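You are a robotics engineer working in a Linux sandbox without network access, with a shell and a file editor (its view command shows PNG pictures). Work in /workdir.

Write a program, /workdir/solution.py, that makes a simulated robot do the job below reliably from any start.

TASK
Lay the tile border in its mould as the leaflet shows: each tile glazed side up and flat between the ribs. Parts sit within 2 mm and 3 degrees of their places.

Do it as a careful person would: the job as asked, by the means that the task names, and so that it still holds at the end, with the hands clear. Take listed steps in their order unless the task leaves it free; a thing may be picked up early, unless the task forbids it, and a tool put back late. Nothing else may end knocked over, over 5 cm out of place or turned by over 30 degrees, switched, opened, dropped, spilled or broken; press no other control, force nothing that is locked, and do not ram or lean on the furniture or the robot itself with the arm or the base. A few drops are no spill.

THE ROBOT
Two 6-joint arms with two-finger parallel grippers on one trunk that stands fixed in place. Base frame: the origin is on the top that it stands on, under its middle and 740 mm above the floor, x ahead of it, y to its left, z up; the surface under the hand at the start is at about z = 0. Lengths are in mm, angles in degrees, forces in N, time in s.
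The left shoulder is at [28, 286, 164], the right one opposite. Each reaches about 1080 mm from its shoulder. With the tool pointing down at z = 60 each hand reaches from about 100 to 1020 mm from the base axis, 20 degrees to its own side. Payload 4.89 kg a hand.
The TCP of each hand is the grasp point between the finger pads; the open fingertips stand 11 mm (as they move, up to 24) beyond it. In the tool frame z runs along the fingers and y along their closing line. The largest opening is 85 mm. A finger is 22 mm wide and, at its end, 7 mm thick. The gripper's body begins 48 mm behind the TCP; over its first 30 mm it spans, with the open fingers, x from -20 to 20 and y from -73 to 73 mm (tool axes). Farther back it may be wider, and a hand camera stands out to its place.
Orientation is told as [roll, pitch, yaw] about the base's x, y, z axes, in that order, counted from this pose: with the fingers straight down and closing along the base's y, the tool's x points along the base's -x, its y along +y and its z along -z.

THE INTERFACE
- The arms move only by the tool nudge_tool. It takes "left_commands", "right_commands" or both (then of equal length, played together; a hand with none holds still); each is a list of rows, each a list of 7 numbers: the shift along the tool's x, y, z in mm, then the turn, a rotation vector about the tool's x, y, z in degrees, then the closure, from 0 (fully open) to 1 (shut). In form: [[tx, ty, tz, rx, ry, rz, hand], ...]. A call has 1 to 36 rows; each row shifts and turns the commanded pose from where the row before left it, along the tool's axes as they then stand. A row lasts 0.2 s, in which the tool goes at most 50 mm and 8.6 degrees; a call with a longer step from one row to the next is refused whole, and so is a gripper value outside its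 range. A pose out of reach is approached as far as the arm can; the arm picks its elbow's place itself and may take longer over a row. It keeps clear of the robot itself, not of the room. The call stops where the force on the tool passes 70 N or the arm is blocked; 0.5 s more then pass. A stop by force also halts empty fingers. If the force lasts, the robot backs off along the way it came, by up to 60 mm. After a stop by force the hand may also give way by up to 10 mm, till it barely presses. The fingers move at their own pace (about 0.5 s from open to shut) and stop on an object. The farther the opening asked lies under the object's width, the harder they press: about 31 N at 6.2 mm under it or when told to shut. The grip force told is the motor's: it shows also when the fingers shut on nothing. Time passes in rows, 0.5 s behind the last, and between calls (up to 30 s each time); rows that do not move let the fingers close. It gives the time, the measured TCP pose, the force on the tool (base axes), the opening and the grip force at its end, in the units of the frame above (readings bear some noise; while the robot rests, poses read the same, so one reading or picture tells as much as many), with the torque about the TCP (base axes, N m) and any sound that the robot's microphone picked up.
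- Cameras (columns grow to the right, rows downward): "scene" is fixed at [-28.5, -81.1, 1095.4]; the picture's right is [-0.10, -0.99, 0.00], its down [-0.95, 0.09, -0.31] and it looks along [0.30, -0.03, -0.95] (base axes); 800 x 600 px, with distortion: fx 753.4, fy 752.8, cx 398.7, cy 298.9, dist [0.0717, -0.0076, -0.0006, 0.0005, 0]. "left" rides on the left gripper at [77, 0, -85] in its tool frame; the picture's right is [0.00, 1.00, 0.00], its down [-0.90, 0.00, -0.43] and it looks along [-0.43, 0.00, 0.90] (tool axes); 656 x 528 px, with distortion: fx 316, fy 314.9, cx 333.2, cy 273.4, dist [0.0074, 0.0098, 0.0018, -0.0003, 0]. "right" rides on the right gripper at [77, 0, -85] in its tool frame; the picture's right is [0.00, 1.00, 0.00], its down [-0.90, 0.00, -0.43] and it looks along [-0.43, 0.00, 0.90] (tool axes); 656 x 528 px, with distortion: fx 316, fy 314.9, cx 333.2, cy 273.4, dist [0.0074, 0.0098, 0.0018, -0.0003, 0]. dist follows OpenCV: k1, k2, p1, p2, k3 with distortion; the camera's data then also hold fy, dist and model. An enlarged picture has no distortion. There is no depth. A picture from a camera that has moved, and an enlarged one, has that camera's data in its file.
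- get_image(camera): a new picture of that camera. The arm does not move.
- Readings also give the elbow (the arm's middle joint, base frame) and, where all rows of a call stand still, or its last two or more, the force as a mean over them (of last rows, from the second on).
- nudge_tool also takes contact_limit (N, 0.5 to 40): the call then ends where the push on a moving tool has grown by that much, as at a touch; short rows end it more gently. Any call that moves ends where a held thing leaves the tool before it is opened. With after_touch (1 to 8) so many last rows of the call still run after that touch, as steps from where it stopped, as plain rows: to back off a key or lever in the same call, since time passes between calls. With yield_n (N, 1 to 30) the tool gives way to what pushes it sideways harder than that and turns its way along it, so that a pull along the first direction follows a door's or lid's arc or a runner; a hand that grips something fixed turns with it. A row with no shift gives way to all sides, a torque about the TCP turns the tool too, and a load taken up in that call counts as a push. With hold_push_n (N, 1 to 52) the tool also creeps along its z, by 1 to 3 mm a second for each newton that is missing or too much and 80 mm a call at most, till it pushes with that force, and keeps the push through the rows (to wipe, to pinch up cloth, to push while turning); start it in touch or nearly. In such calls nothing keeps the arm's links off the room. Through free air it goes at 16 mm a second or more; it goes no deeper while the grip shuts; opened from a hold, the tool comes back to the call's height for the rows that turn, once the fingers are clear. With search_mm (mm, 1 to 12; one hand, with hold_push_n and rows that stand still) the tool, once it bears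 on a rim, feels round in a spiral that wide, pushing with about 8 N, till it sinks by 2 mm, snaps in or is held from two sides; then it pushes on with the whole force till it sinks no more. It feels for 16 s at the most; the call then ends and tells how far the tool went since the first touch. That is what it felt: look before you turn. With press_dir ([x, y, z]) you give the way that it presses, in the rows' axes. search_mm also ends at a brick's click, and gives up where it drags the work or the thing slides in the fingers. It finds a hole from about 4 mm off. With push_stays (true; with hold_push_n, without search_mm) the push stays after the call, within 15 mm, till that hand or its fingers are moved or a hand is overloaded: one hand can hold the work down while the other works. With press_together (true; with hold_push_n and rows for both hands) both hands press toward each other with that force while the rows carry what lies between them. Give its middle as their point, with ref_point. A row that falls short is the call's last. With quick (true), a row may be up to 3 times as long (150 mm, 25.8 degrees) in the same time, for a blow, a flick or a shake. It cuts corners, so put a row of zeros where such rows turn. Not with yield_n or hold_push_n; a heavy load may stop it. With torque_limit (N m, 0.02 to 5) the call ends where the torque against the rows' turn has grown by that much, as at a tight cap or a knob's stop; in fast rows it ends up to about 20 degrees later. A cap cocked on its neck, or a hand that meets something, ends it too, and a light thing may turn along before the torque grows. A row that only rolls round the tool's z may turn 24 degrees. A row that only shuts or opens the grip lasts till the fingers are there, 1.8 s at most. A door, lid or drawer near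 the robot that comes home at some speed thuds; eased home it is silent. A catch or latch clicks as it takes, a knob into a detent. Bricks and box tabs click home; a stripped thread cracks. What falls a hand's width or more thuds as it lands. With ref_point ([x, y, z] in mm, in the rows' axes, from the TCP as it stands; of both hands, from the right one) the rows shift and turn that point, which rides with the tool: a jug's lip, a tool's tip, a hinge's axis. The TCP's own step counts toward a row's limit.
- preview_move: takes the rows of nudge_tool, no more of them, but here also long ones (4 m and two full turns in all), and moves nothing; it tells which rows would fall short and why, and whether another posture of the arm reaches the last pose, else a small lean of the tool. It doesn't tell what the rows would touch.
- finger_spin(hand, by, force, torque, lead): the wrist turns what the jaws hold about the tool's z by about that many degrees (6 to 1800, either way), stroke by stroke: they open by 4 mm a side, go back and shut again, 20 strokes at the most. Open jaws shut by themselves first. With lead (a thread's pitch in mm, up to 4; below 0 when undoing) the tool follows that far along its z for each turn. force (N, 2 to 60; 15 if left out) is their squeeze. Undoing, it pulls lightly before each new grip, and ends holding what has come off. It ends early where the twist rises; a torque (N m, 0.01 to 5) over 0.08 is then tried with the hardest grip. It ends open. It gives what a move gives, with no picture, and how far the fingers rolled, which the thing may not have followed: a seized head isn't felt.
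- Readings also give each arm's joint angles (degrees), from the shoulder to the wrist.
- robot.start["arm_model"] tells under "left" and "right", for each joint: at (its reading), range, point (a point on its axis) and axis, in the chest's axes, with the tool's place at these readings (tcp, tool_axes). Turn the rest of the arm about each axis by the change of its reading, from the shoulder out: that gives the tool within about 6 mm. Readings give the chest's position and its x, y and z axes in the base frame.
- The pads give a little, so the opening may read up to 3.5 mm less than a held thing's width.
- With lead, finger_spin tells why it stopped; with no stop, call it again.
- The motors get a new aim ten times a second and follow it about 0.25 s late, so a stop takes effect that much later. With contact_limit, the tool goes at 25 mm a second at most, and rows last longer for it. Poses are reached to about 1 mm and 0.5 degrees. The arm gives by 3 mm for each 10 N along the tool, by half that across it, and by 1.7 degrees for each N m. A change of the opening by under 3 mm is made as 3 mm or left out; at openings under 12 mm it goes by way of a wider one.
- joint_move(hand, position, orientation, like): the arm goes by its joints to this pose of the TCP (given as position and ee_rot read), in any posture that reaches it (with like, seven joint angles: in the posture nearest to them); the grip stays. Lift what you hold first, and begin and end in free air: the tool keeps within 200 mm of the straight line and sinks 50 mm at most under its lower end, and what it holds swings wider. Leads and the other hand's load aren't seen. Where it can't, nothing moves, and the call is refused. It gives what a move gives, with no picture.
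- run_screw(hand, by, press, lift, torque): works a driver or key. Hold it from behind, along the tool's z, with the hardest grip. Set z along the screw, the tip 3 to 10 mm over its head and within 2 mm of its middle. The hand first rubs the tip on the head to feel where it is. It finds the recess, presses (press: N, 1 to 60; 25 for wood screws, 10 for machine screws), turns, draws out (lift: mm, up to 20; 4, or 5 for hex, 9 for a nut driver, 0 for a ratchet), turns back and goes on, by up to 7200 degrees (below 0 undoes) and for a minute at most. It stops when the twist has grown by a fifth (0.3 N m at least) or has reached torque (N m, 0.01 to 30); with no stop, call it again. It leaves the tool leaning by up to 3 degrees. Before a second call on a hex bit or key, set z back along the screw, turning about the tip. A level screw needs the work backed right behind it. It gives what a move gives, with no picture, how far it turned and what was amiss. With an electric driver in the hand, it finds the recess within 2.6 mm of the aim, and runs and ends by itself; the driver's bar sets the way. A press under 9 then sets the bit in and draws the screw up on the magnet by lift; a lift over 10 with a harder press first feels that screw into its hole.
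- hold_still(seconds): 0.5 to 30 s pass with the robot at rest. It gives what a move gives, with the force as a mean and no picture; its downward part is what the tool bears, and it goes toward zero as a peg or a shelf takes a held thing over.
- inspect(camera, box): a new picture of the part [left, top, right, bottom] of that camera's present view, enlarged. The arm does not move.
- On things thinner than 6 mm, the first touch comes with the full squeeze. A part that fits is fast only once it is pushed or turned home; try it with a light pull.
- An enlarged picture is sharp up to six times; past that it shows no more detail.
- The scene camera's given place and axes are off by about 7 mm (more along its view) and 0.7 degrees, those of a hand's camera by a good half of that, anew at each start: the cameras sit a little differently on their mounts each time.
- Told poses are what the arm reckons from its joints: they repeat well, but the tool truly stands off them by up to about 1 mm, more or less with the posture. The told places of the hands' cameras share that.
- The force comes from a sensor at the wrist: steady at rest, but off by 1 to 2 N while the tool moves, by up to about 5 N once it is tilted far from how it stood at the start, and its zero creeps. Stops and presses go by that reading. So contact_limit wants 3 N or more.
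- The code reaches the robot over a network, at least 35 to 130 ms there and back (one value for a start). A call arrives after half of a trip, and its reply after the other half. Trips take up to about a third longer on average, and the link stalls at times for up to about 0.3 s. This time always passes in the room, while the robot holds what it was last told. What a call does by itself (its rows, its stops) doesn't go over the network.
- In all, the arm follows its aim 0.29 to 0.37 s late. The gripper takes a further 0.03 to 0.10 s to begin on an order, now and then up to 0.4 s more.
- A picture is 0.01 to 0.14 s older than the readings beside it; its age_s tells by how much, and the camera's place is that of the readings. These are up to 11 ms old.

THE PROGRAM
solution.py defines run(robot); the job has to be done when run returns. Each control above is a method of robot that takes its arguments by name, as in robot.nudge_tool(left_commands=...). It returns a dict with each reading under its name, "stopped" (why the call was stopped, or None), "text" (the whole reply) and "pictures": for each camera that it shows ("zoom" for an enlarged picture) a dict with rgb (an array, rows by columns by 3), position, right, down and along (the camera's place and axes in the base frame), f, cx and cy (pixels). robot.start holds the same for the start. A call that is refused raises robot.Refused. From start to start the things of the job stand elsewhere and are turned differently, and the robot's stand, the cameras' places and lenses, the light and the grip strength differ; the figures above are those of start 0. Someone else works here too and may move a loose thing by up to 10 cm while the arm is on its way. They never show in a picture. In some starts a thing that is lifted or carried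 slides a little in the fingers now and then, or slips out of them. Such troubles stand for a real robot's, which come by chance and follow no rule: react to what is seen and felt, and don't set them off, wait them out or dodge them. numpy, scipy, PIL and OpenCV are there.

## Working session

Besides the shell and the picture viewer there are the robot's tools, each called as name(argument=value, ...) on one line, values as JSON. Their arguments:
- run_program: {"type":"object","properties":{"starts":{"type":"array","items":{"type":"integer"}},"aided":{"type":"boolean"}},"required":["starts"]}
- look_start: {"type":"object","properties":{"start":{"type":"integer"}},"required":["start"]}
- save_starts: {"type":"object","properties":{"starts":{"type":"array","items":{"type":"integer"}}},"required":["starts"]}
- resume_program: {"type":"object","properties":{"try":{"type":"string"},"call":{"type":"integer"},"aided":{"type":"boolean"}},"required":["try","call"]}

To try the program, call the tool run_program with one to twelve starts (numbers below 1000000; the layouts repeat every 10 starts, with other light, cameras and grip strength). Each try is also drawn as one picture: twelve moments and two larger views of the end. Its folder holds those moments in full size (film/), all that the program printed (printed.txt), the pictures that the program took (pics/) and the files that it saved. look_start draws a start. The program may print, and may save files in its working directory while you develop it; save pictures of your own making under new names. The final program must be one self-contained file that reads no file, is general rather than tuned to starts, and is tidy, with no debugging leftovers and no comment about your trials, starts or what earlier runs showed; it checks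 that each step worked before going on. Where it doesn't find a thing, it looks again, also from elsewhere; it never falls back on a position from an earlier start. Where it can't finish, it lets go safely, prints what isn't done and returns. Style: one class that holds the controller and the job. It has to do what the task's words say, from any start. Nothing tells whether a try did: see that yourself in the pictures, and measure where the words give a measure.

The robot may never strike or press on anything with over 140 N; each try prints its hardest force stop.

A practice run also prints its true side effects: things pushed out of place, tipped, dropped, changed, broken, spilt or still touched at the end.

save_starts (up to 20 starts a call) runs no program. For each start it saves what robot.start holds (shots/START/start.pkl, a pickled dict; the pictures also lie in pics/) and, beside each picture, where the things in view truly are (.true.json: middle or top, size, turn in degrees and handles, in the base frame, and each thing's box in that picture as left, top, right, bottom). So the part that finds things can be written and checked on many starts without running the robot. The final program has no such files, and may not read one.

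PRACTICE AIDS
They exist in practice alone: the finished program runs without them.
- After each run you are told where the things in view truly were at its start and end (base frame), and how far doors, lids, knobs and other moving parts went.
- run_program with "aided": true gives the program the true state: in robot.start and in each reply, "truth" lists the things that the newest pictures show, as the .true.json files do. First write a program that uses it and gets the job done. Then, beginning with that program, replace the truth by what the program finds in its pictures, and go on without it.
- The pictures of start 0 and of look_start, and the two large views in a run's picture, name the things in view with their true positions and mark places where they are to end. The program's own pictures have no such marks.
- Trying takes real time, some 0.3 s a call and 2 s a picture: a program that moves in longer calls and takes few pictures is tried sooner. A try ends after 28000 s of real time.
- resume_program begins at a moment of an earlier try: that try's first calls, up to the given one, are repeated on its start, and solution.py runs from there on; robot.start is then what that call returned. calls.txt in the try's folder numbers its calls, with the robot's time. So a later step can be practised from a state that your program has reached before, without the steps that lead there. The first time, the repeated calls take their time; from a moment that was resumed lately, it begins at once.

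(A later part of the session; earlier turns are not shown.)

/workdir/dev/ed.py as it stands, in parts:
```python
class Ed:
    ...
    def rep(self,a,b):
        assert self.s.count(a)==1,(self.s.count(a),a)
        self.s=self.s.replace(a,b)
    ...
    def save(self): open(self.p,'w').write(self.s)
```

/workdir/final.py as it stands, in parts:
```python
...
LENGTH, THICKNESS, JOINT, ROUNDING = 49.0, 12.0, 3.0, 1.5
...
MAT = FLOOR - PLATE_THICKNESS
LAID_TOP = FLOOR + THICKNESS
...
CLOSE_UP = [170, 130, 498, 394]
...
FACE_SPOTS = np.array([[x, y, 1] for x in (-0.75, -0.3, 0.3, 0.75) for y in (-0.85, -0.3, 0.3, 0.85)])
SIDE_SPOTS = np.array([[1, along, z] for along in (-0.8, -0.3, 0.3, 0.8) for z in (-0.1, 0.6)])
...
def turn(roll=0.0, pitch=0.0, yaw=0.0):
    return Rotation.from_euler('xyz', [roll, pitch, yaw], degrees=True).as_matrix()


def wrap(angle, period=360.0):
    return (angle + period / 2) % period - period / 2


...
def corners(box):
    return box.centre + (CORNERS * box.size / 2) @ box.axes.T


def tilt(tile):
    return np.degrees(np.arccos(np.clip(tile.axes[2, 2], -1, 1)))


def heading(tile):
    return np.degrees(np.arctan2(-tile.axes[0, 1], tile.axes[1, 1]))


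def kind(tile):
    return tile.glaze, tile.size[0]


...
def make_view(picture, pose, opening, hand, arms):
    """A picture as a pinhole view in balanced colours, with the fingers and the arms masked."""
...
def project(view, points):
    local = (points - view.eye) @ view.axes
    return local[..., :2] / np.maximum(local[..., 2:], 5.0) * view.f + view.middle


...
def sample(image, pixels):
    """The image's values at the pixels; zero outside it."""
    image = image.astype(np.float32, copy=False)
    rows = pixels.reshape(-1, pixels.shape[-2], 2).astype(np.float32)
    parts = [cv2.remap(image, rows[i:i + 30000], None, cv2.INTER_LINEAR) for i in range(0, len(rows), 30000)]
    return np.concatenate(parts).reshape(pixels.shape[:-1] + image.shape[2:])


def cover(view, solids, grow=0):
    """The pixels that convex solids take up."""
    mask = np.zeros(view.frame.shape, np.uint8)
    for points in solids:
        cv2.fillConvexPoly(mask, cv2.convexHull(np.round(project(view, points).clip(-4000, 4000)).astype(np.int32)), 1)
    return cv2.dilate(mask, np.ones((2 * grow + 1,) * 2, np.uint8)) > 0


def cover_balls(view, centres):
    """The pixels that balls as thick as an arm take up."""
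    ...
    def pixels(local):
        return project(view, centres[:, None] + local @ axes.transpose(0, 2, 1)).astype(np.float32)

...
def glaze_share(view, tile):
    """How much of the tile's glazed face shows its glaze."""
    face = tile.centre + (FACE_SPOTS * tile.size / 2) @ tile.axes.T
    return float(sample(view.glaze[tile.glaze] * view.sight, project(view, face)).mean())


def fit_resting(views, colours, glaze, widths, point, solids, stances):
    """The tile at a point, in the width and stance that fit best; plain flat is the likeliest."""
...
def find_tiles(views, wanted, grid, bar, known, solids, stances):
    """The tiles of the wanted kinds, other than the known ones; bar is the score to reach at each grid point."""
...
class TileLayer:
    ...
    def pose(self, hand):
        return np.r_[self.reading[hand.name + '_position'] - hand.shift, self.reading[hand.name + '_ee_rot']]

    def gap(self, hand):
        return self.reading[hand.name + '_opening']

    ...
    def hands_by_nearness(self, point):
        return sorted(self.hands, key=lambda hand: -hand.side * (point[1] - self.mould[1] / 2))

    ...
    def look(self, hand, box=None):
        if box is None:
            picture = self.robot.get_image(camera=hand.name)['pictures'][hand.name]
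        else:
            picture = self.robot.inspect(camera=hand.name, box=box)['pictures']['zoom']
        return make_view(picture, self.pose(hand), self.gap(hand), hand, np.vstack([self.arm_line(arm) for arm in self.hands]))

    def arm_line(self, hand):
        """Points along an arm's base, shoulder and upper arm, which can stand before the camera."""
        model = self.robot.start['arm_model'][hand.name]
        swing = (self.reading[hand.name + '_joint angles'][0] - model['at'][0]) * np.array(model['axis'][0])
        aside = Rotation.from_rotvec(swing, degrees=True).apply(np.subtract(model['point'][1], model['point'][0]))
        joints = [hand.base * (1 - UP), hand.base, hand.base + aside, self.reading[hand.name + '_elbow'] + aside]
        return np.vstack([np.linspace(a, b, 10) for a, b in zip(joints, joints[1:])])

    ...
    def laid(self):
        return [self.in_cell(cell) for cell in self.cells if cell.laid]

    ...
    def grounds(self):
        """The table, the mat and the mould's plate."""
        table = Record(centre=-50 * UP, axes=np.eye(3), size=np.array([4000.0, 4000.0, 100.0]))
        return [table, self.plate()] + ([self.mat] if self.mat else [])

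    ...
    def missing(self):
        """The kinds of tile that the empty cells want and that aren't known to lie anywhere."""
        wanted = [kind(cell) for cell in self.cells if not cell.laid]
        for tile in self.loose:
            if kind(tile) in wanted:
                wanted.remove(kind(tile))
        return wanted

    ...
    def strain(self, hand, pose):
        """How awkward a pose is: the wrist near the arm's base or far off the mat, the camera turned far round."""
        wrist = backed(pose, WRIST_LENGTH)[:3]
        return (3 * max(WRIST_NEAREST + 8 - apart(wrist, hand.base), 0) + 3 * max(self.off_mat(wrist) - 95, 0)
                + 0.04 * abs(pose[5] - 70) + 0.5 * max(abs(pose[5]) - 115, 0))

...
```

View /workdir/my/a.png

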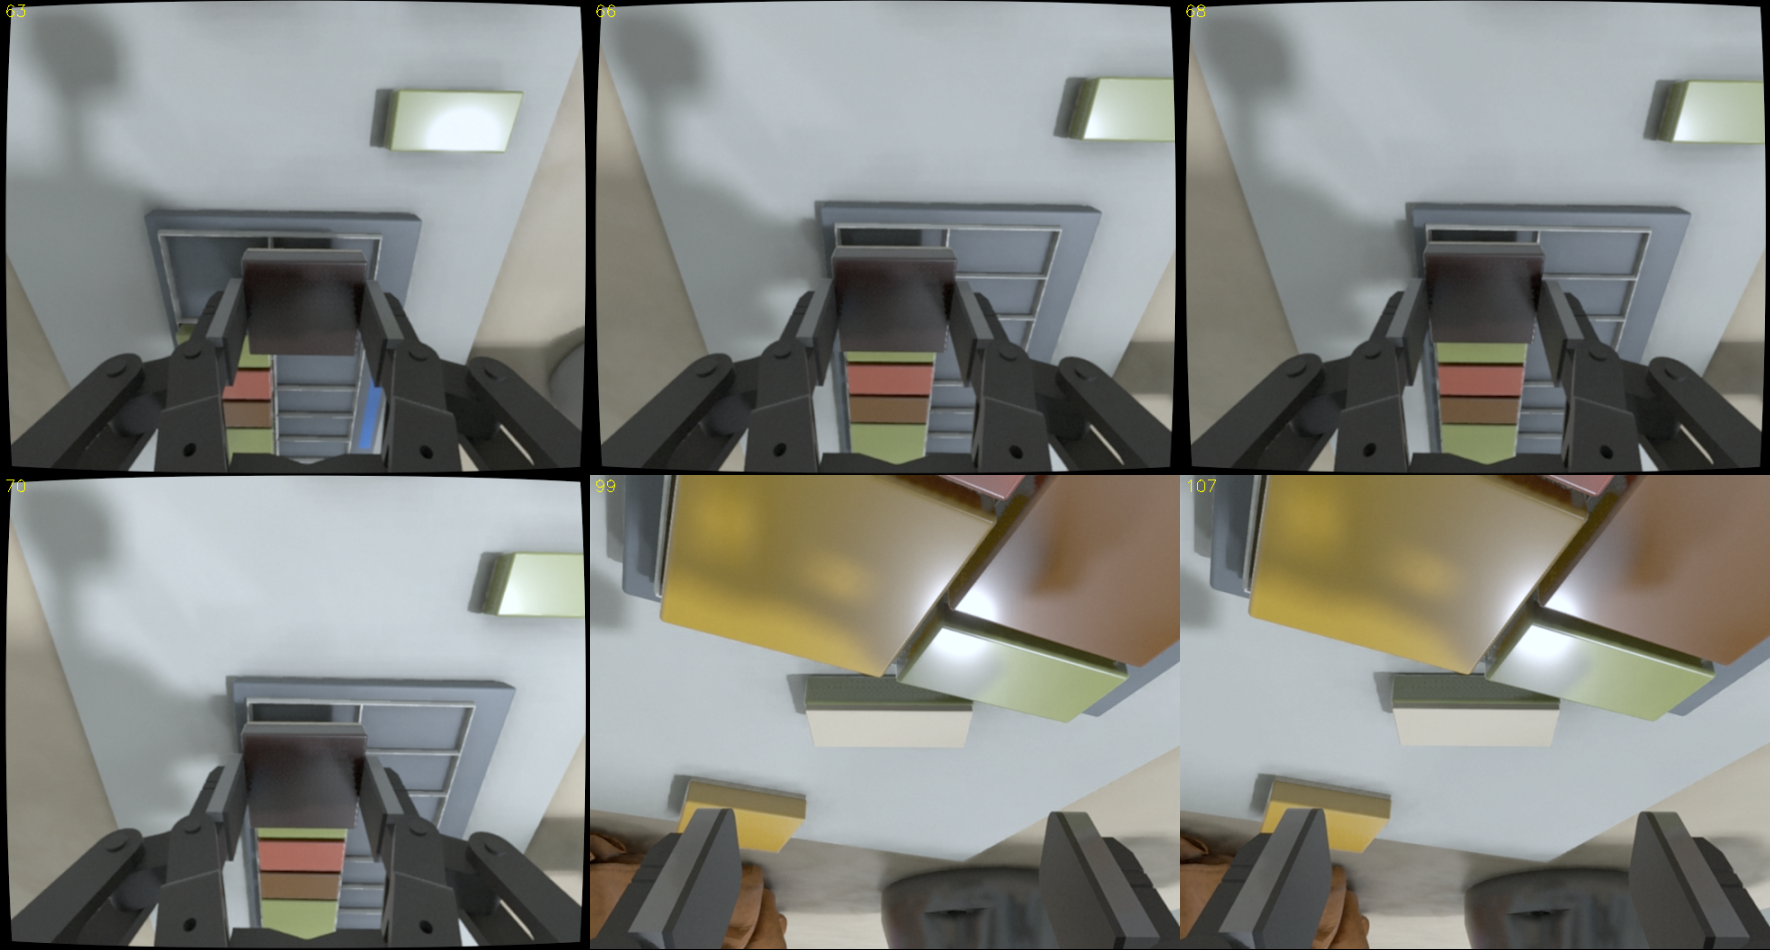

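```bash
cd /workdir && cat dev/ed.py && cp final.py my/final_v2.py && awk 'length>120 {print FNR": "$0}' final.py && python - <<'E'
import ast,re
src=open('final.py').read(); t=ast.parse(src)
names=[]
for n in ast.walk(t):
    if isinstance(n,(ast.FunctionDef,ast.ClassDef)): names.append(n.name)
for n in t.body:
    if isinstance(n,ast.Assign):
        names+= [x.id for tg in n.targets for x in ast.walk(tg) if isinstance(x,ast.Name)]
for nm in names:
    c=len(re.findall(r'\b'+nm+r'\b',src))
    if c<2: print('unused',nm)
for f in ast.walk(t):
    if isinstance(f,ast.FunctionDef):
        st={x.id for x in ast.walk(f) if isinstance(x,ast.Name) and isinstance(x.ctx,ast.Store)}|{a.arg for a in f.args.args}
        ld={x.id for x in ast.walk(f) if isinstance(x,ast.Name) and isinstance(x.ctx,ast.Load)}
        u=st-ld-{'_','self'}
        if u: print(f.name,u)
E
```

```text
class Ed:
    def __init__(self,p='final.py'): self.p=p; self.s=open(p).read()
    def rep(self,a,b):
        assert self.s.count(a)==1,(self.s.count(a),a)
        self.s=self.s.replace(a,b)
    def between(self,a,b,new):
        assert self.s.count(a)==1,(self.s.count(a),a)
        i=self.s.index(a); j=self.s.index(b,i+1); self.s=self.s[:i]+new+self.s[j:]
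    def save(self): open(self.p,'w').write(self.s)
178:         rgb, frame = (cv2.undistort(image, lens, np.array(picture['dist'], float), None, pinhole) for image in (rgb, frame))
185:     view.sight = view.frame & ~cover(view, parts, int(f / 100 * (0.5 if hand.calibrated else 8))) & ~cover_balls(view, arms)
429:         view.slopes[sigma] = [np.dstack([cv2.Sobel(tones, -1, dx, 1 - dx, ksize=1, scale=1.25 * np.hypot(sigma, 0.8)) * sight,
467:     faces = np.stack([sample(seen.colours, pixels(spots * half * np.where(way > 0, np.sign(eye), 1)[:, None])).mean(1) - around
557:             tile = fit_resting([views[k] for k in using], colours, glaze, widths, point, solids + known + found, stances)
560:             if sum(tile.glaze == glaze and tile.score > 1 for tile in found) >= [name for name, _ in wanted].count(glaze):
563:     return [tile for k, tile in enumerate(found) if list(map(kind, found[:k])).count(kind(tile)) < wanted.count(kind(tile))]
632:             escapes = [np.r_[hand.aim[:3] + np.r_[out * outward / np.linalg.norm(outward), 25], lean * hand.aim[3:5], hand.aim[5]]
694:         return make_view(picture, self.pose(hand), self.gap(hand), hand, np.vstack([self.arm_line(arm) for arm in self.hands]))
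805:         tint = np.median([rgb / rgb[1] for view in views for rgb in sample(view.rgb * view.sight[..., None], project(view, middles))
840:         spans = (np.arange(middle - share * distance, middle + share * distance, 3.0) for middle, share in zip(point, (0.6, 0.7)))
847:                 self.loose += find_tiles(views, self.missing(), grid, bar, self.laid() + self.loose, self.grounds(), stances)
868:         grid = itertools.product(*(np.arange(-half, half, 8) for half in self.mat.size[:2] / 2 - 38), [MAT + THICKNESS / 2])
909:             ways = [Rotation.from_rotvec(lean * closing, degrees=True).apply(plumb) for lean in (15, -15, 25, -25, 35, -35, 50, -50)]
919:                         grip.cost = (self.strain(hand, pose) + 0.3 * np.degrees(np.arccos(min(-way[2], 1))) + 3 * (3 - depth)
949:             resting, tipped = Rotation.from_rotvec(np.outer([angle, angle + slack], grip.axes[:, 1]), degrees=True).as_matrix()
980:         colour = view.glaze[tile.glaze] * np.where(cover(view, same) & ~cover(view, [corners(tile)]), 0.3, 1).astype(np.float32)
1028:         """Move a tile to a free spot, a quarter turn nearer to glazed side up if it can be; tell whether it was tried."""
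1030:         for stance, hand in itertools.product([0, 90, 180][max(quarters - 1, 0):quarters + 1], self.hands_by_nearness(tile.centre)):
1106:             rub = [middle + np.r_[turn(yaw=yaw + angle)[:, 0] * radius, 0, 0, 0] for angle in (0, 180, 90, 270, 45, 225, 135, 315)]
1111:         cell.laid = height is not None and abs(height - LAID_TOP) < 1.3 and glaze_share(self.look(hand, CLOSE_UP), home) > 0.5
1128:         nearly_in = off < 6 and tile.centre[2] < LAID_TOP and abs(wrap(heading(tile) - self.mould[3], 90)) < 8 and tilt(tile) < 14
unused run
unused __init__
```

```bash
cd /workdir && python - <<'E'
import sys; sys.path.insert(0,'dev')
from ed import Ed
e=Ed()
e.rep("""        rgb, frame = (cv2.undistort(image, lens, np.array(picture['dist'], float), None, pinhole) for image in (rgb, frame))
""","""        rgb, frame = (cv2.undistort(image, lens, np.array(picture['dist'], float), None, pinhole)
                      for image in (rgb, frame))
""")
e.rep("""    view.sight = view.frame & ~cover(view, parts, int(f / 100 * (0.5 if hand.calibrated else 8))) & ~cover_balls(view, arms)
""","""    margin = int(f / 100 * (0.5 if hand.calibrated else 8))
    view.sight = view.frame & ~cover(view, parts, margin) & ~cover_balls(view, arms)
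""")
e.rep("""        view.slopes[sigma] = [np.dstack([cv2.Sobel(tones, -1, dx, 1 - dx, ksize=1, scale=1.25 * np.hypot(sigma, 0.8)) * sight,
                                         sight]) for dx in (1, 0)]
""","""        gain = 1.25 * np.hypot(sigma, 0.8)
        view.slopes[sigma] = [np.dstack([cv2.Sobel(tones, -1, dx, 1 - dx, ksize=1, scale=gain) * sight, sight])
                              for dx in (1, 0)]
""")
e.rep("""    faces = np.stack([sample(seen.colours, pixels(spots * half * np.where(way > 0, np.sign(eye), 1)[:, None])).mean(1) - around
                      for spots, way in zip((SIDE_SPOTS, SIDE_SPOTS[:, [1, 0, 2]], FACE_SPOTS), np.eye(3))], 1)
""","""    spots = [pixels(face * half * np.where(way > 0, np.sign(eye), 1)[:, None])
             for face, way in zip((SIDE_SPOTS, SIDE_SPOTS[:, [1, 0, 2]], FACE_SPOTS), np.eye(3))]
    faces = np.stack([sample(seen.colours, face).mean(1) - around for face in spots], 1)
""")
e.rep("""            tile = fit_resting([views[k] for k in using], colours, glaze, widths, point, solids + known + found, stances)
""","""            tile = fit_resting([views[k] for k in using], colours, glaze, widths, point,
                               solids + known + found, stances)
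""")
e.rep("""            if sum(tile.glaze == glaze and tile.score > 1 for tile in found) >= [name for name, _ in wanted].count(glaze):
                break
""","""            sure = sum(tile.glaze == glaze and tile.score > 1 for tile in found)
            if sure >= [name for name, _ in wanted].count(glaze):
                break
""")
e.rep("""    return [tile for k, tile in enumerate(found) if list(map(kind, found[:k])).count(kind(tile)) < wanted.count(kind(tile))]
""","""    kinds = [kind(tile) for tile in found]
    return [tile for k, tile in enumerate(found) if kinds[:k].count(kinds[k]) < wanted.count(kinds[k])]
""")
e.rep("""            escapes = [np.r_[hand.aim[:3] + np.r_[out * outward / np.linalg.norm(outward), 25], lean * hand.aim[3:5], hand.aim[5]]
""","""            outward /= np.linalg.norm(outward)
            escapes = [np.r_[hand.aim[:3] + np.r_[out * outward, 25], lean * hand.aim[3:5], hand.aim[5]]
""")
e.rep("""        return make_view(picture, self.pose(hand), self.gap(hand), hand, np.vstack([self.arm_line(arm) for arm in self.hands]))
""","""        arms = np.vstack([self.arm_line(arm) for arm in self.hands])
        return make_view(picture, self.pose(hand), self.gap(hand), hand, arms)
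""")
e.rep("""        tint = np.median([rgb / rgb[1] for view in views for rgb in sample(view.rgb * view.sight[..., None], project(view, middles))
                          if rgb[1] > 5], 0)
""","""        floors = np.vstack([sample(view.rgb * view.sight[..., None], project(view, middles)) for view in views])
        tint = np.median([rgb / rgb[1] for rgb in floors if rgb[1] > 5], 0)
""")
e.rep("""        spans = (np.arange(middle - share * distance, middle + share * distance, 3.0) for middle, share in zip(point, (0.6, 0.7)))
""","""        spans = (np.arange(middle - share * distance, middle + share * distance, 3.0)
                 for middle, share in zip(point, (0.6, 0.7)))
""")
e.rep("""                self.loose += find_tiles(views, self.missing(), grid, bar, self.laid() + self.loose, self.grounds(), stances)
""","""                known = self.laid() + self.loose
                self.loose += find_tiles(views, self.missing(), grid, bar, known, self.grounds(), stances)
""")
e.rep("""        grid = itertools.product(*(np.arange(-half, half, 8) for half in self.mat.size[:2] / 2 - 38), [MAT + THICKNESS / 2])
""","""        spans = (np.arange(-half, half, 8) for half in self.mat.size[:2] / 2 - 38)
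        grid = itertools.product(*spans, [MAT + THICKNESS / 2])
""")
e.rep("""            ways = [Rotation.from_rotvec(lean * closing, degrees=True).apply(plumb) for lean in (15, -15, 25, -25, 35, -35, 50, -50)]
""","""            ways = [Rotation.from_rotvec(lean * closing, degrees=True).apply(plumb)
                    for lean in (15, -15, 25, -25, 35, -35, 50, -50)]
""")
e.rep("""                        grip.cost = (self.strain(hand, pose) + 0.3 * np.degrees(np.arccos(min(-way[2], 1))) + 3 * (3 - depth)
                                     + abs(aside) + 3 * (play < 17) + 4 * (width < LENGTH) - 40 * grip.square)
""","""                        slant = np.degrees(np.arccos(min(-way[2], 1)))
                        grip.cost = (self.strain(hand, pose) + 0.3 * slant + 3 * (3 - depth) + abs(aside)
                                     + 3 * (play < 17) + 4 * (width < LENGTH) - 40 * grip.square)
""")
e.rep("""            resting, tipped = Rotation.from_rotvec(np.outer([angle, angle + slack], grip.axes[:, 1]), degrees=True).as_matrix()
""","""            turns = np.outer([angle, angle + slack], grip.axes[:, 1])
            resting, tipped = Rotation.from_rotvec(turns, degrees=True).as_matrix()
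""")
e.rep("""        same = [corners(other) for other in self.laid() if other.glaze == tile.glaze]
        colour = view.glaze[tile.glaze] * np.where(cover(view, same) & ~cover(view, [corners(tile)]), 0.3, 1).astype(np.float32)
""","""        same = cover(view, [corners(other) for other in self.laid() if other.glaze == tile.glaze])
        colour = view.glaze[tile.glaze] * np.where(same & ~cover(view, [corners(tile)]), 0.3, 1).astype(np.float32)
""")
e.rep("if fit.edge < 0.33 or fit.score < 0.55 or moved > 7.5:","if fit.edge < 0.28 or fit.score < 0.55 or moved > 7.5:")
e.rep('''        """Move a tile to a free spot, a quarter turn nearer to glazed side up if it can be; tell whether it was tried."""
''','''        """Move a tile to a free spot, if it can be a quarter turn nearer to glazed side up; tell if it was tried."""
''')
e.rep("""        for stance, hand in itertools.product([0, 90, 180][max(quarters - 1, 0):quarters + 1], self.hands_by_nearness(tile.centre)):
""","""        stances = [0, 90, 180][max(quarters - 1, 0):quarters + 1]
        for stance, hand in itertools.product(stances, self.hands_by_nearness(tile.centre)):
""")
e.rep("""            rub = [middle + np.r_[turn(yaw=yaw + angle)[:, 0] * radius, 0, 0, 0] for angle in (0, 180, 90, 270, 45, 225, 135, 315)]
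""","""            rub = [middle + np.r_[turn(yaw=yaw + angle)[:, 0] * radius, 0, 0, 0]
                   for angle in (0, 180, 90, 270, 45, 225, 135, 315)]
""")
e.rep("""        cell.laid = height is not None and abs(height - LAID_TOP) < 1.3 and glaze_share(self.look(hand, CLOSE_UP), home) > 0.5
""","""        flush = height is not None and abs(height - LAID_TOP) < 1.3
        cell.laid = flush and glaze_share(self.look(hand, CLOSE_UP), home) > 0.5
""")
e.rep("""        nearly_in = off < 6 and tile.centre[2] < LAID_TOP and abs(wrap(heading(tile) - self.mould[3], 90)) < 8 and tilt(tile) < 14
""","""        askew = abs(wrap(heading(tile) - self.mould[3], 90))
        nearly_in = off < 6 and tile.centre[2] < LAID_TOP and askew < 8 and tilt(tile) < 14
""")
e.save()
E
awk 'length>120 {print FNR": "$0}' final.py; python -c "import final"; cat dev/a4.py; diff <(cat my/final_v2.py) final.py | grep -c '^[<>]'
```

```text
from ld import *
def redo(run,k,down=False):
    L,FN=load(run); ids,a=pickle.loads(FN[k]); a=list(a)
    if np.ndim(a[1])==1:
        wanted,middle,reach,known,solids,anyp=a
        grid=np.stack(np.meshgrid(*(np.arange(c - r, c + r, 3.0) for c, r in zip(middle, reach)), [FLOOR + 4]), -1)[:, :, 0]
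        beyond=clearance(grid*(1-UP),solids[2:]) if len(solids)>2 else np.zeros(grid.shape[:2])
        bar=np.where(beyond < 10, 0.6, np.inf) if down else np.select([beyond < 25, beyond < 70], [0.7, 0.95], np.inf)
        a=[wanted,grid,bar,known,solids,FACE_DOWN if down else FALLEN if anyp else FLAT]
    elif a[-1]==FACE_DOWN: a[-1]=FACE_DOWN
    t=time.time(); r=find_tiles([vw(L[i]) for i in ids],*a)
    print(run,k,ids,f'{time.time()-t:.1f}s')
    for x in r: print('   ',x.glaze,x.size[0],x.centre,f'yaw {heading(x):.1f} tilt {tilt(x):.1f} e{x.edge:.2f} c{x.colour:.2f} s{x.score:.2f}')
    return [vw(L[i]) for i in ids],r
if __name__=='__main__':
    out=[]
    for s in sys.argv[1:]:
        run,k=s.split(':'); V,r=redo(run,int(k.rstrip('d')),k[-1]=='d'); out+=[draw(v,r,s,mask=True) for v in V]
    showlog.show(out,'my/a.png',3,0.8)
75
```

```bash
cd /workdir && python dev/a4.py 012_start4:0 012_start4:10d 2>&1 | tail -14; grep -A9 -E '^   find (0|10) ' runs/012_start4/trace.txt | grep -v mv | cut -c1-110 | head -16; cat final.py dev/suffix.py > solution.py
```

```text
012_start4 0 [14, 15, 16] 4.6s
    yellow 23.0 [ 249.75 -276.56   15.  ] yaw 88.8 tilt 0.0 e0.70 c0.98 s1.29
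    red 23.0 [ 345.65 -223.69   15.  ] yaw 48.5 tilt 0.0 e0.68 c0.97 s1.26
    red 23.0 [ 250.78 -221.92   15.  ] yaw -91.3 tilt 0.0 e0.69 c0.96 s1.26
    red 23.0 [ 334.74 -278.19   15.  ] yaw 88.7 tilt 0.0 e0.66 c0.97 s1.24
    red 23.0 [ 164.26 -274.79   15.  ] yaw -91.4 tilt 0.0 e0.64 c0.97 s1.22
    green 23.0 [ 251.93 -166.9    15.  ] yaw -91.4 tilt 0.0 e0.64 c0.94 s1.20
    brown 23.0 [ 336.72 -168.62   15.  ] yaw 89.5 tilt 0.0 e0.64 c0.91 s1.18
    green 23.0 [ 166.82 -165.16   15.  ] yaw 89.0 tilt 0.0 e0.60 c0.82 s1.09
    black 23.0 [ 166.47 -220.13   15.  ] yaw -91.2 tilt 0.0 e0.55 c0.88 s1.07
012_start4 10 [96, 97, 98] 3.7s
    green 23.0 [232.4  179.25  15.  ] yaw -68.5 tilt 180.0 e0.48 c0.91 s1.03
   find 0  [('yellow', 49), ('red', 23), ('green', 49), ('brown', 23), ('red', 23), ('green', 23), ('black', 4
       yellow23 [ 249.7 -276.6   15. ] yaw 88.8 tilt 0.0 e0.70 c0.98
       red23 [ 345.6 -223.7   15. ] yaw 48.5 tilt 0.0 e0.68 c0.97
       red23 [ 250.8 -221.9   15. ] yaw -91.3 tilt 0.0 e0.69 c0.96
       red23 [ 334.7 -278.2   15. ] yaw 88.7 tilt 0.0 e0.66 c0.97
       red23 [ 164.3 -274.8   15. ] yaw -91.4 tilt 0.0 e0.64 c0.97
       green23 [ 251.9 -166.9   15. ] yaw -91.4 tilt 0.0 e0.64 c0.94
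       brown23 [ 336.7 -168.6   15. ] yaw 89.5 tilt 0.0 e0.64 c0.91
       green23 [ 166.8 -165.2   15. ] yaw 89.0 tilt 0.0 e0.60 c0.82
       black23 [ 166.5 -220.1   15. ] yaw -91.2 tilt 0.0 e0.55 c0.88
--
   find 10 down [('green', 23)] 3.9s
       green23 [232.4 179.3  15. ] yaw -68.5 tilt 180.0 e0.48 c0.91
< carry False
# call 614
> try_cell cell(green,13.0,-26.0) 2 t 850.5
```

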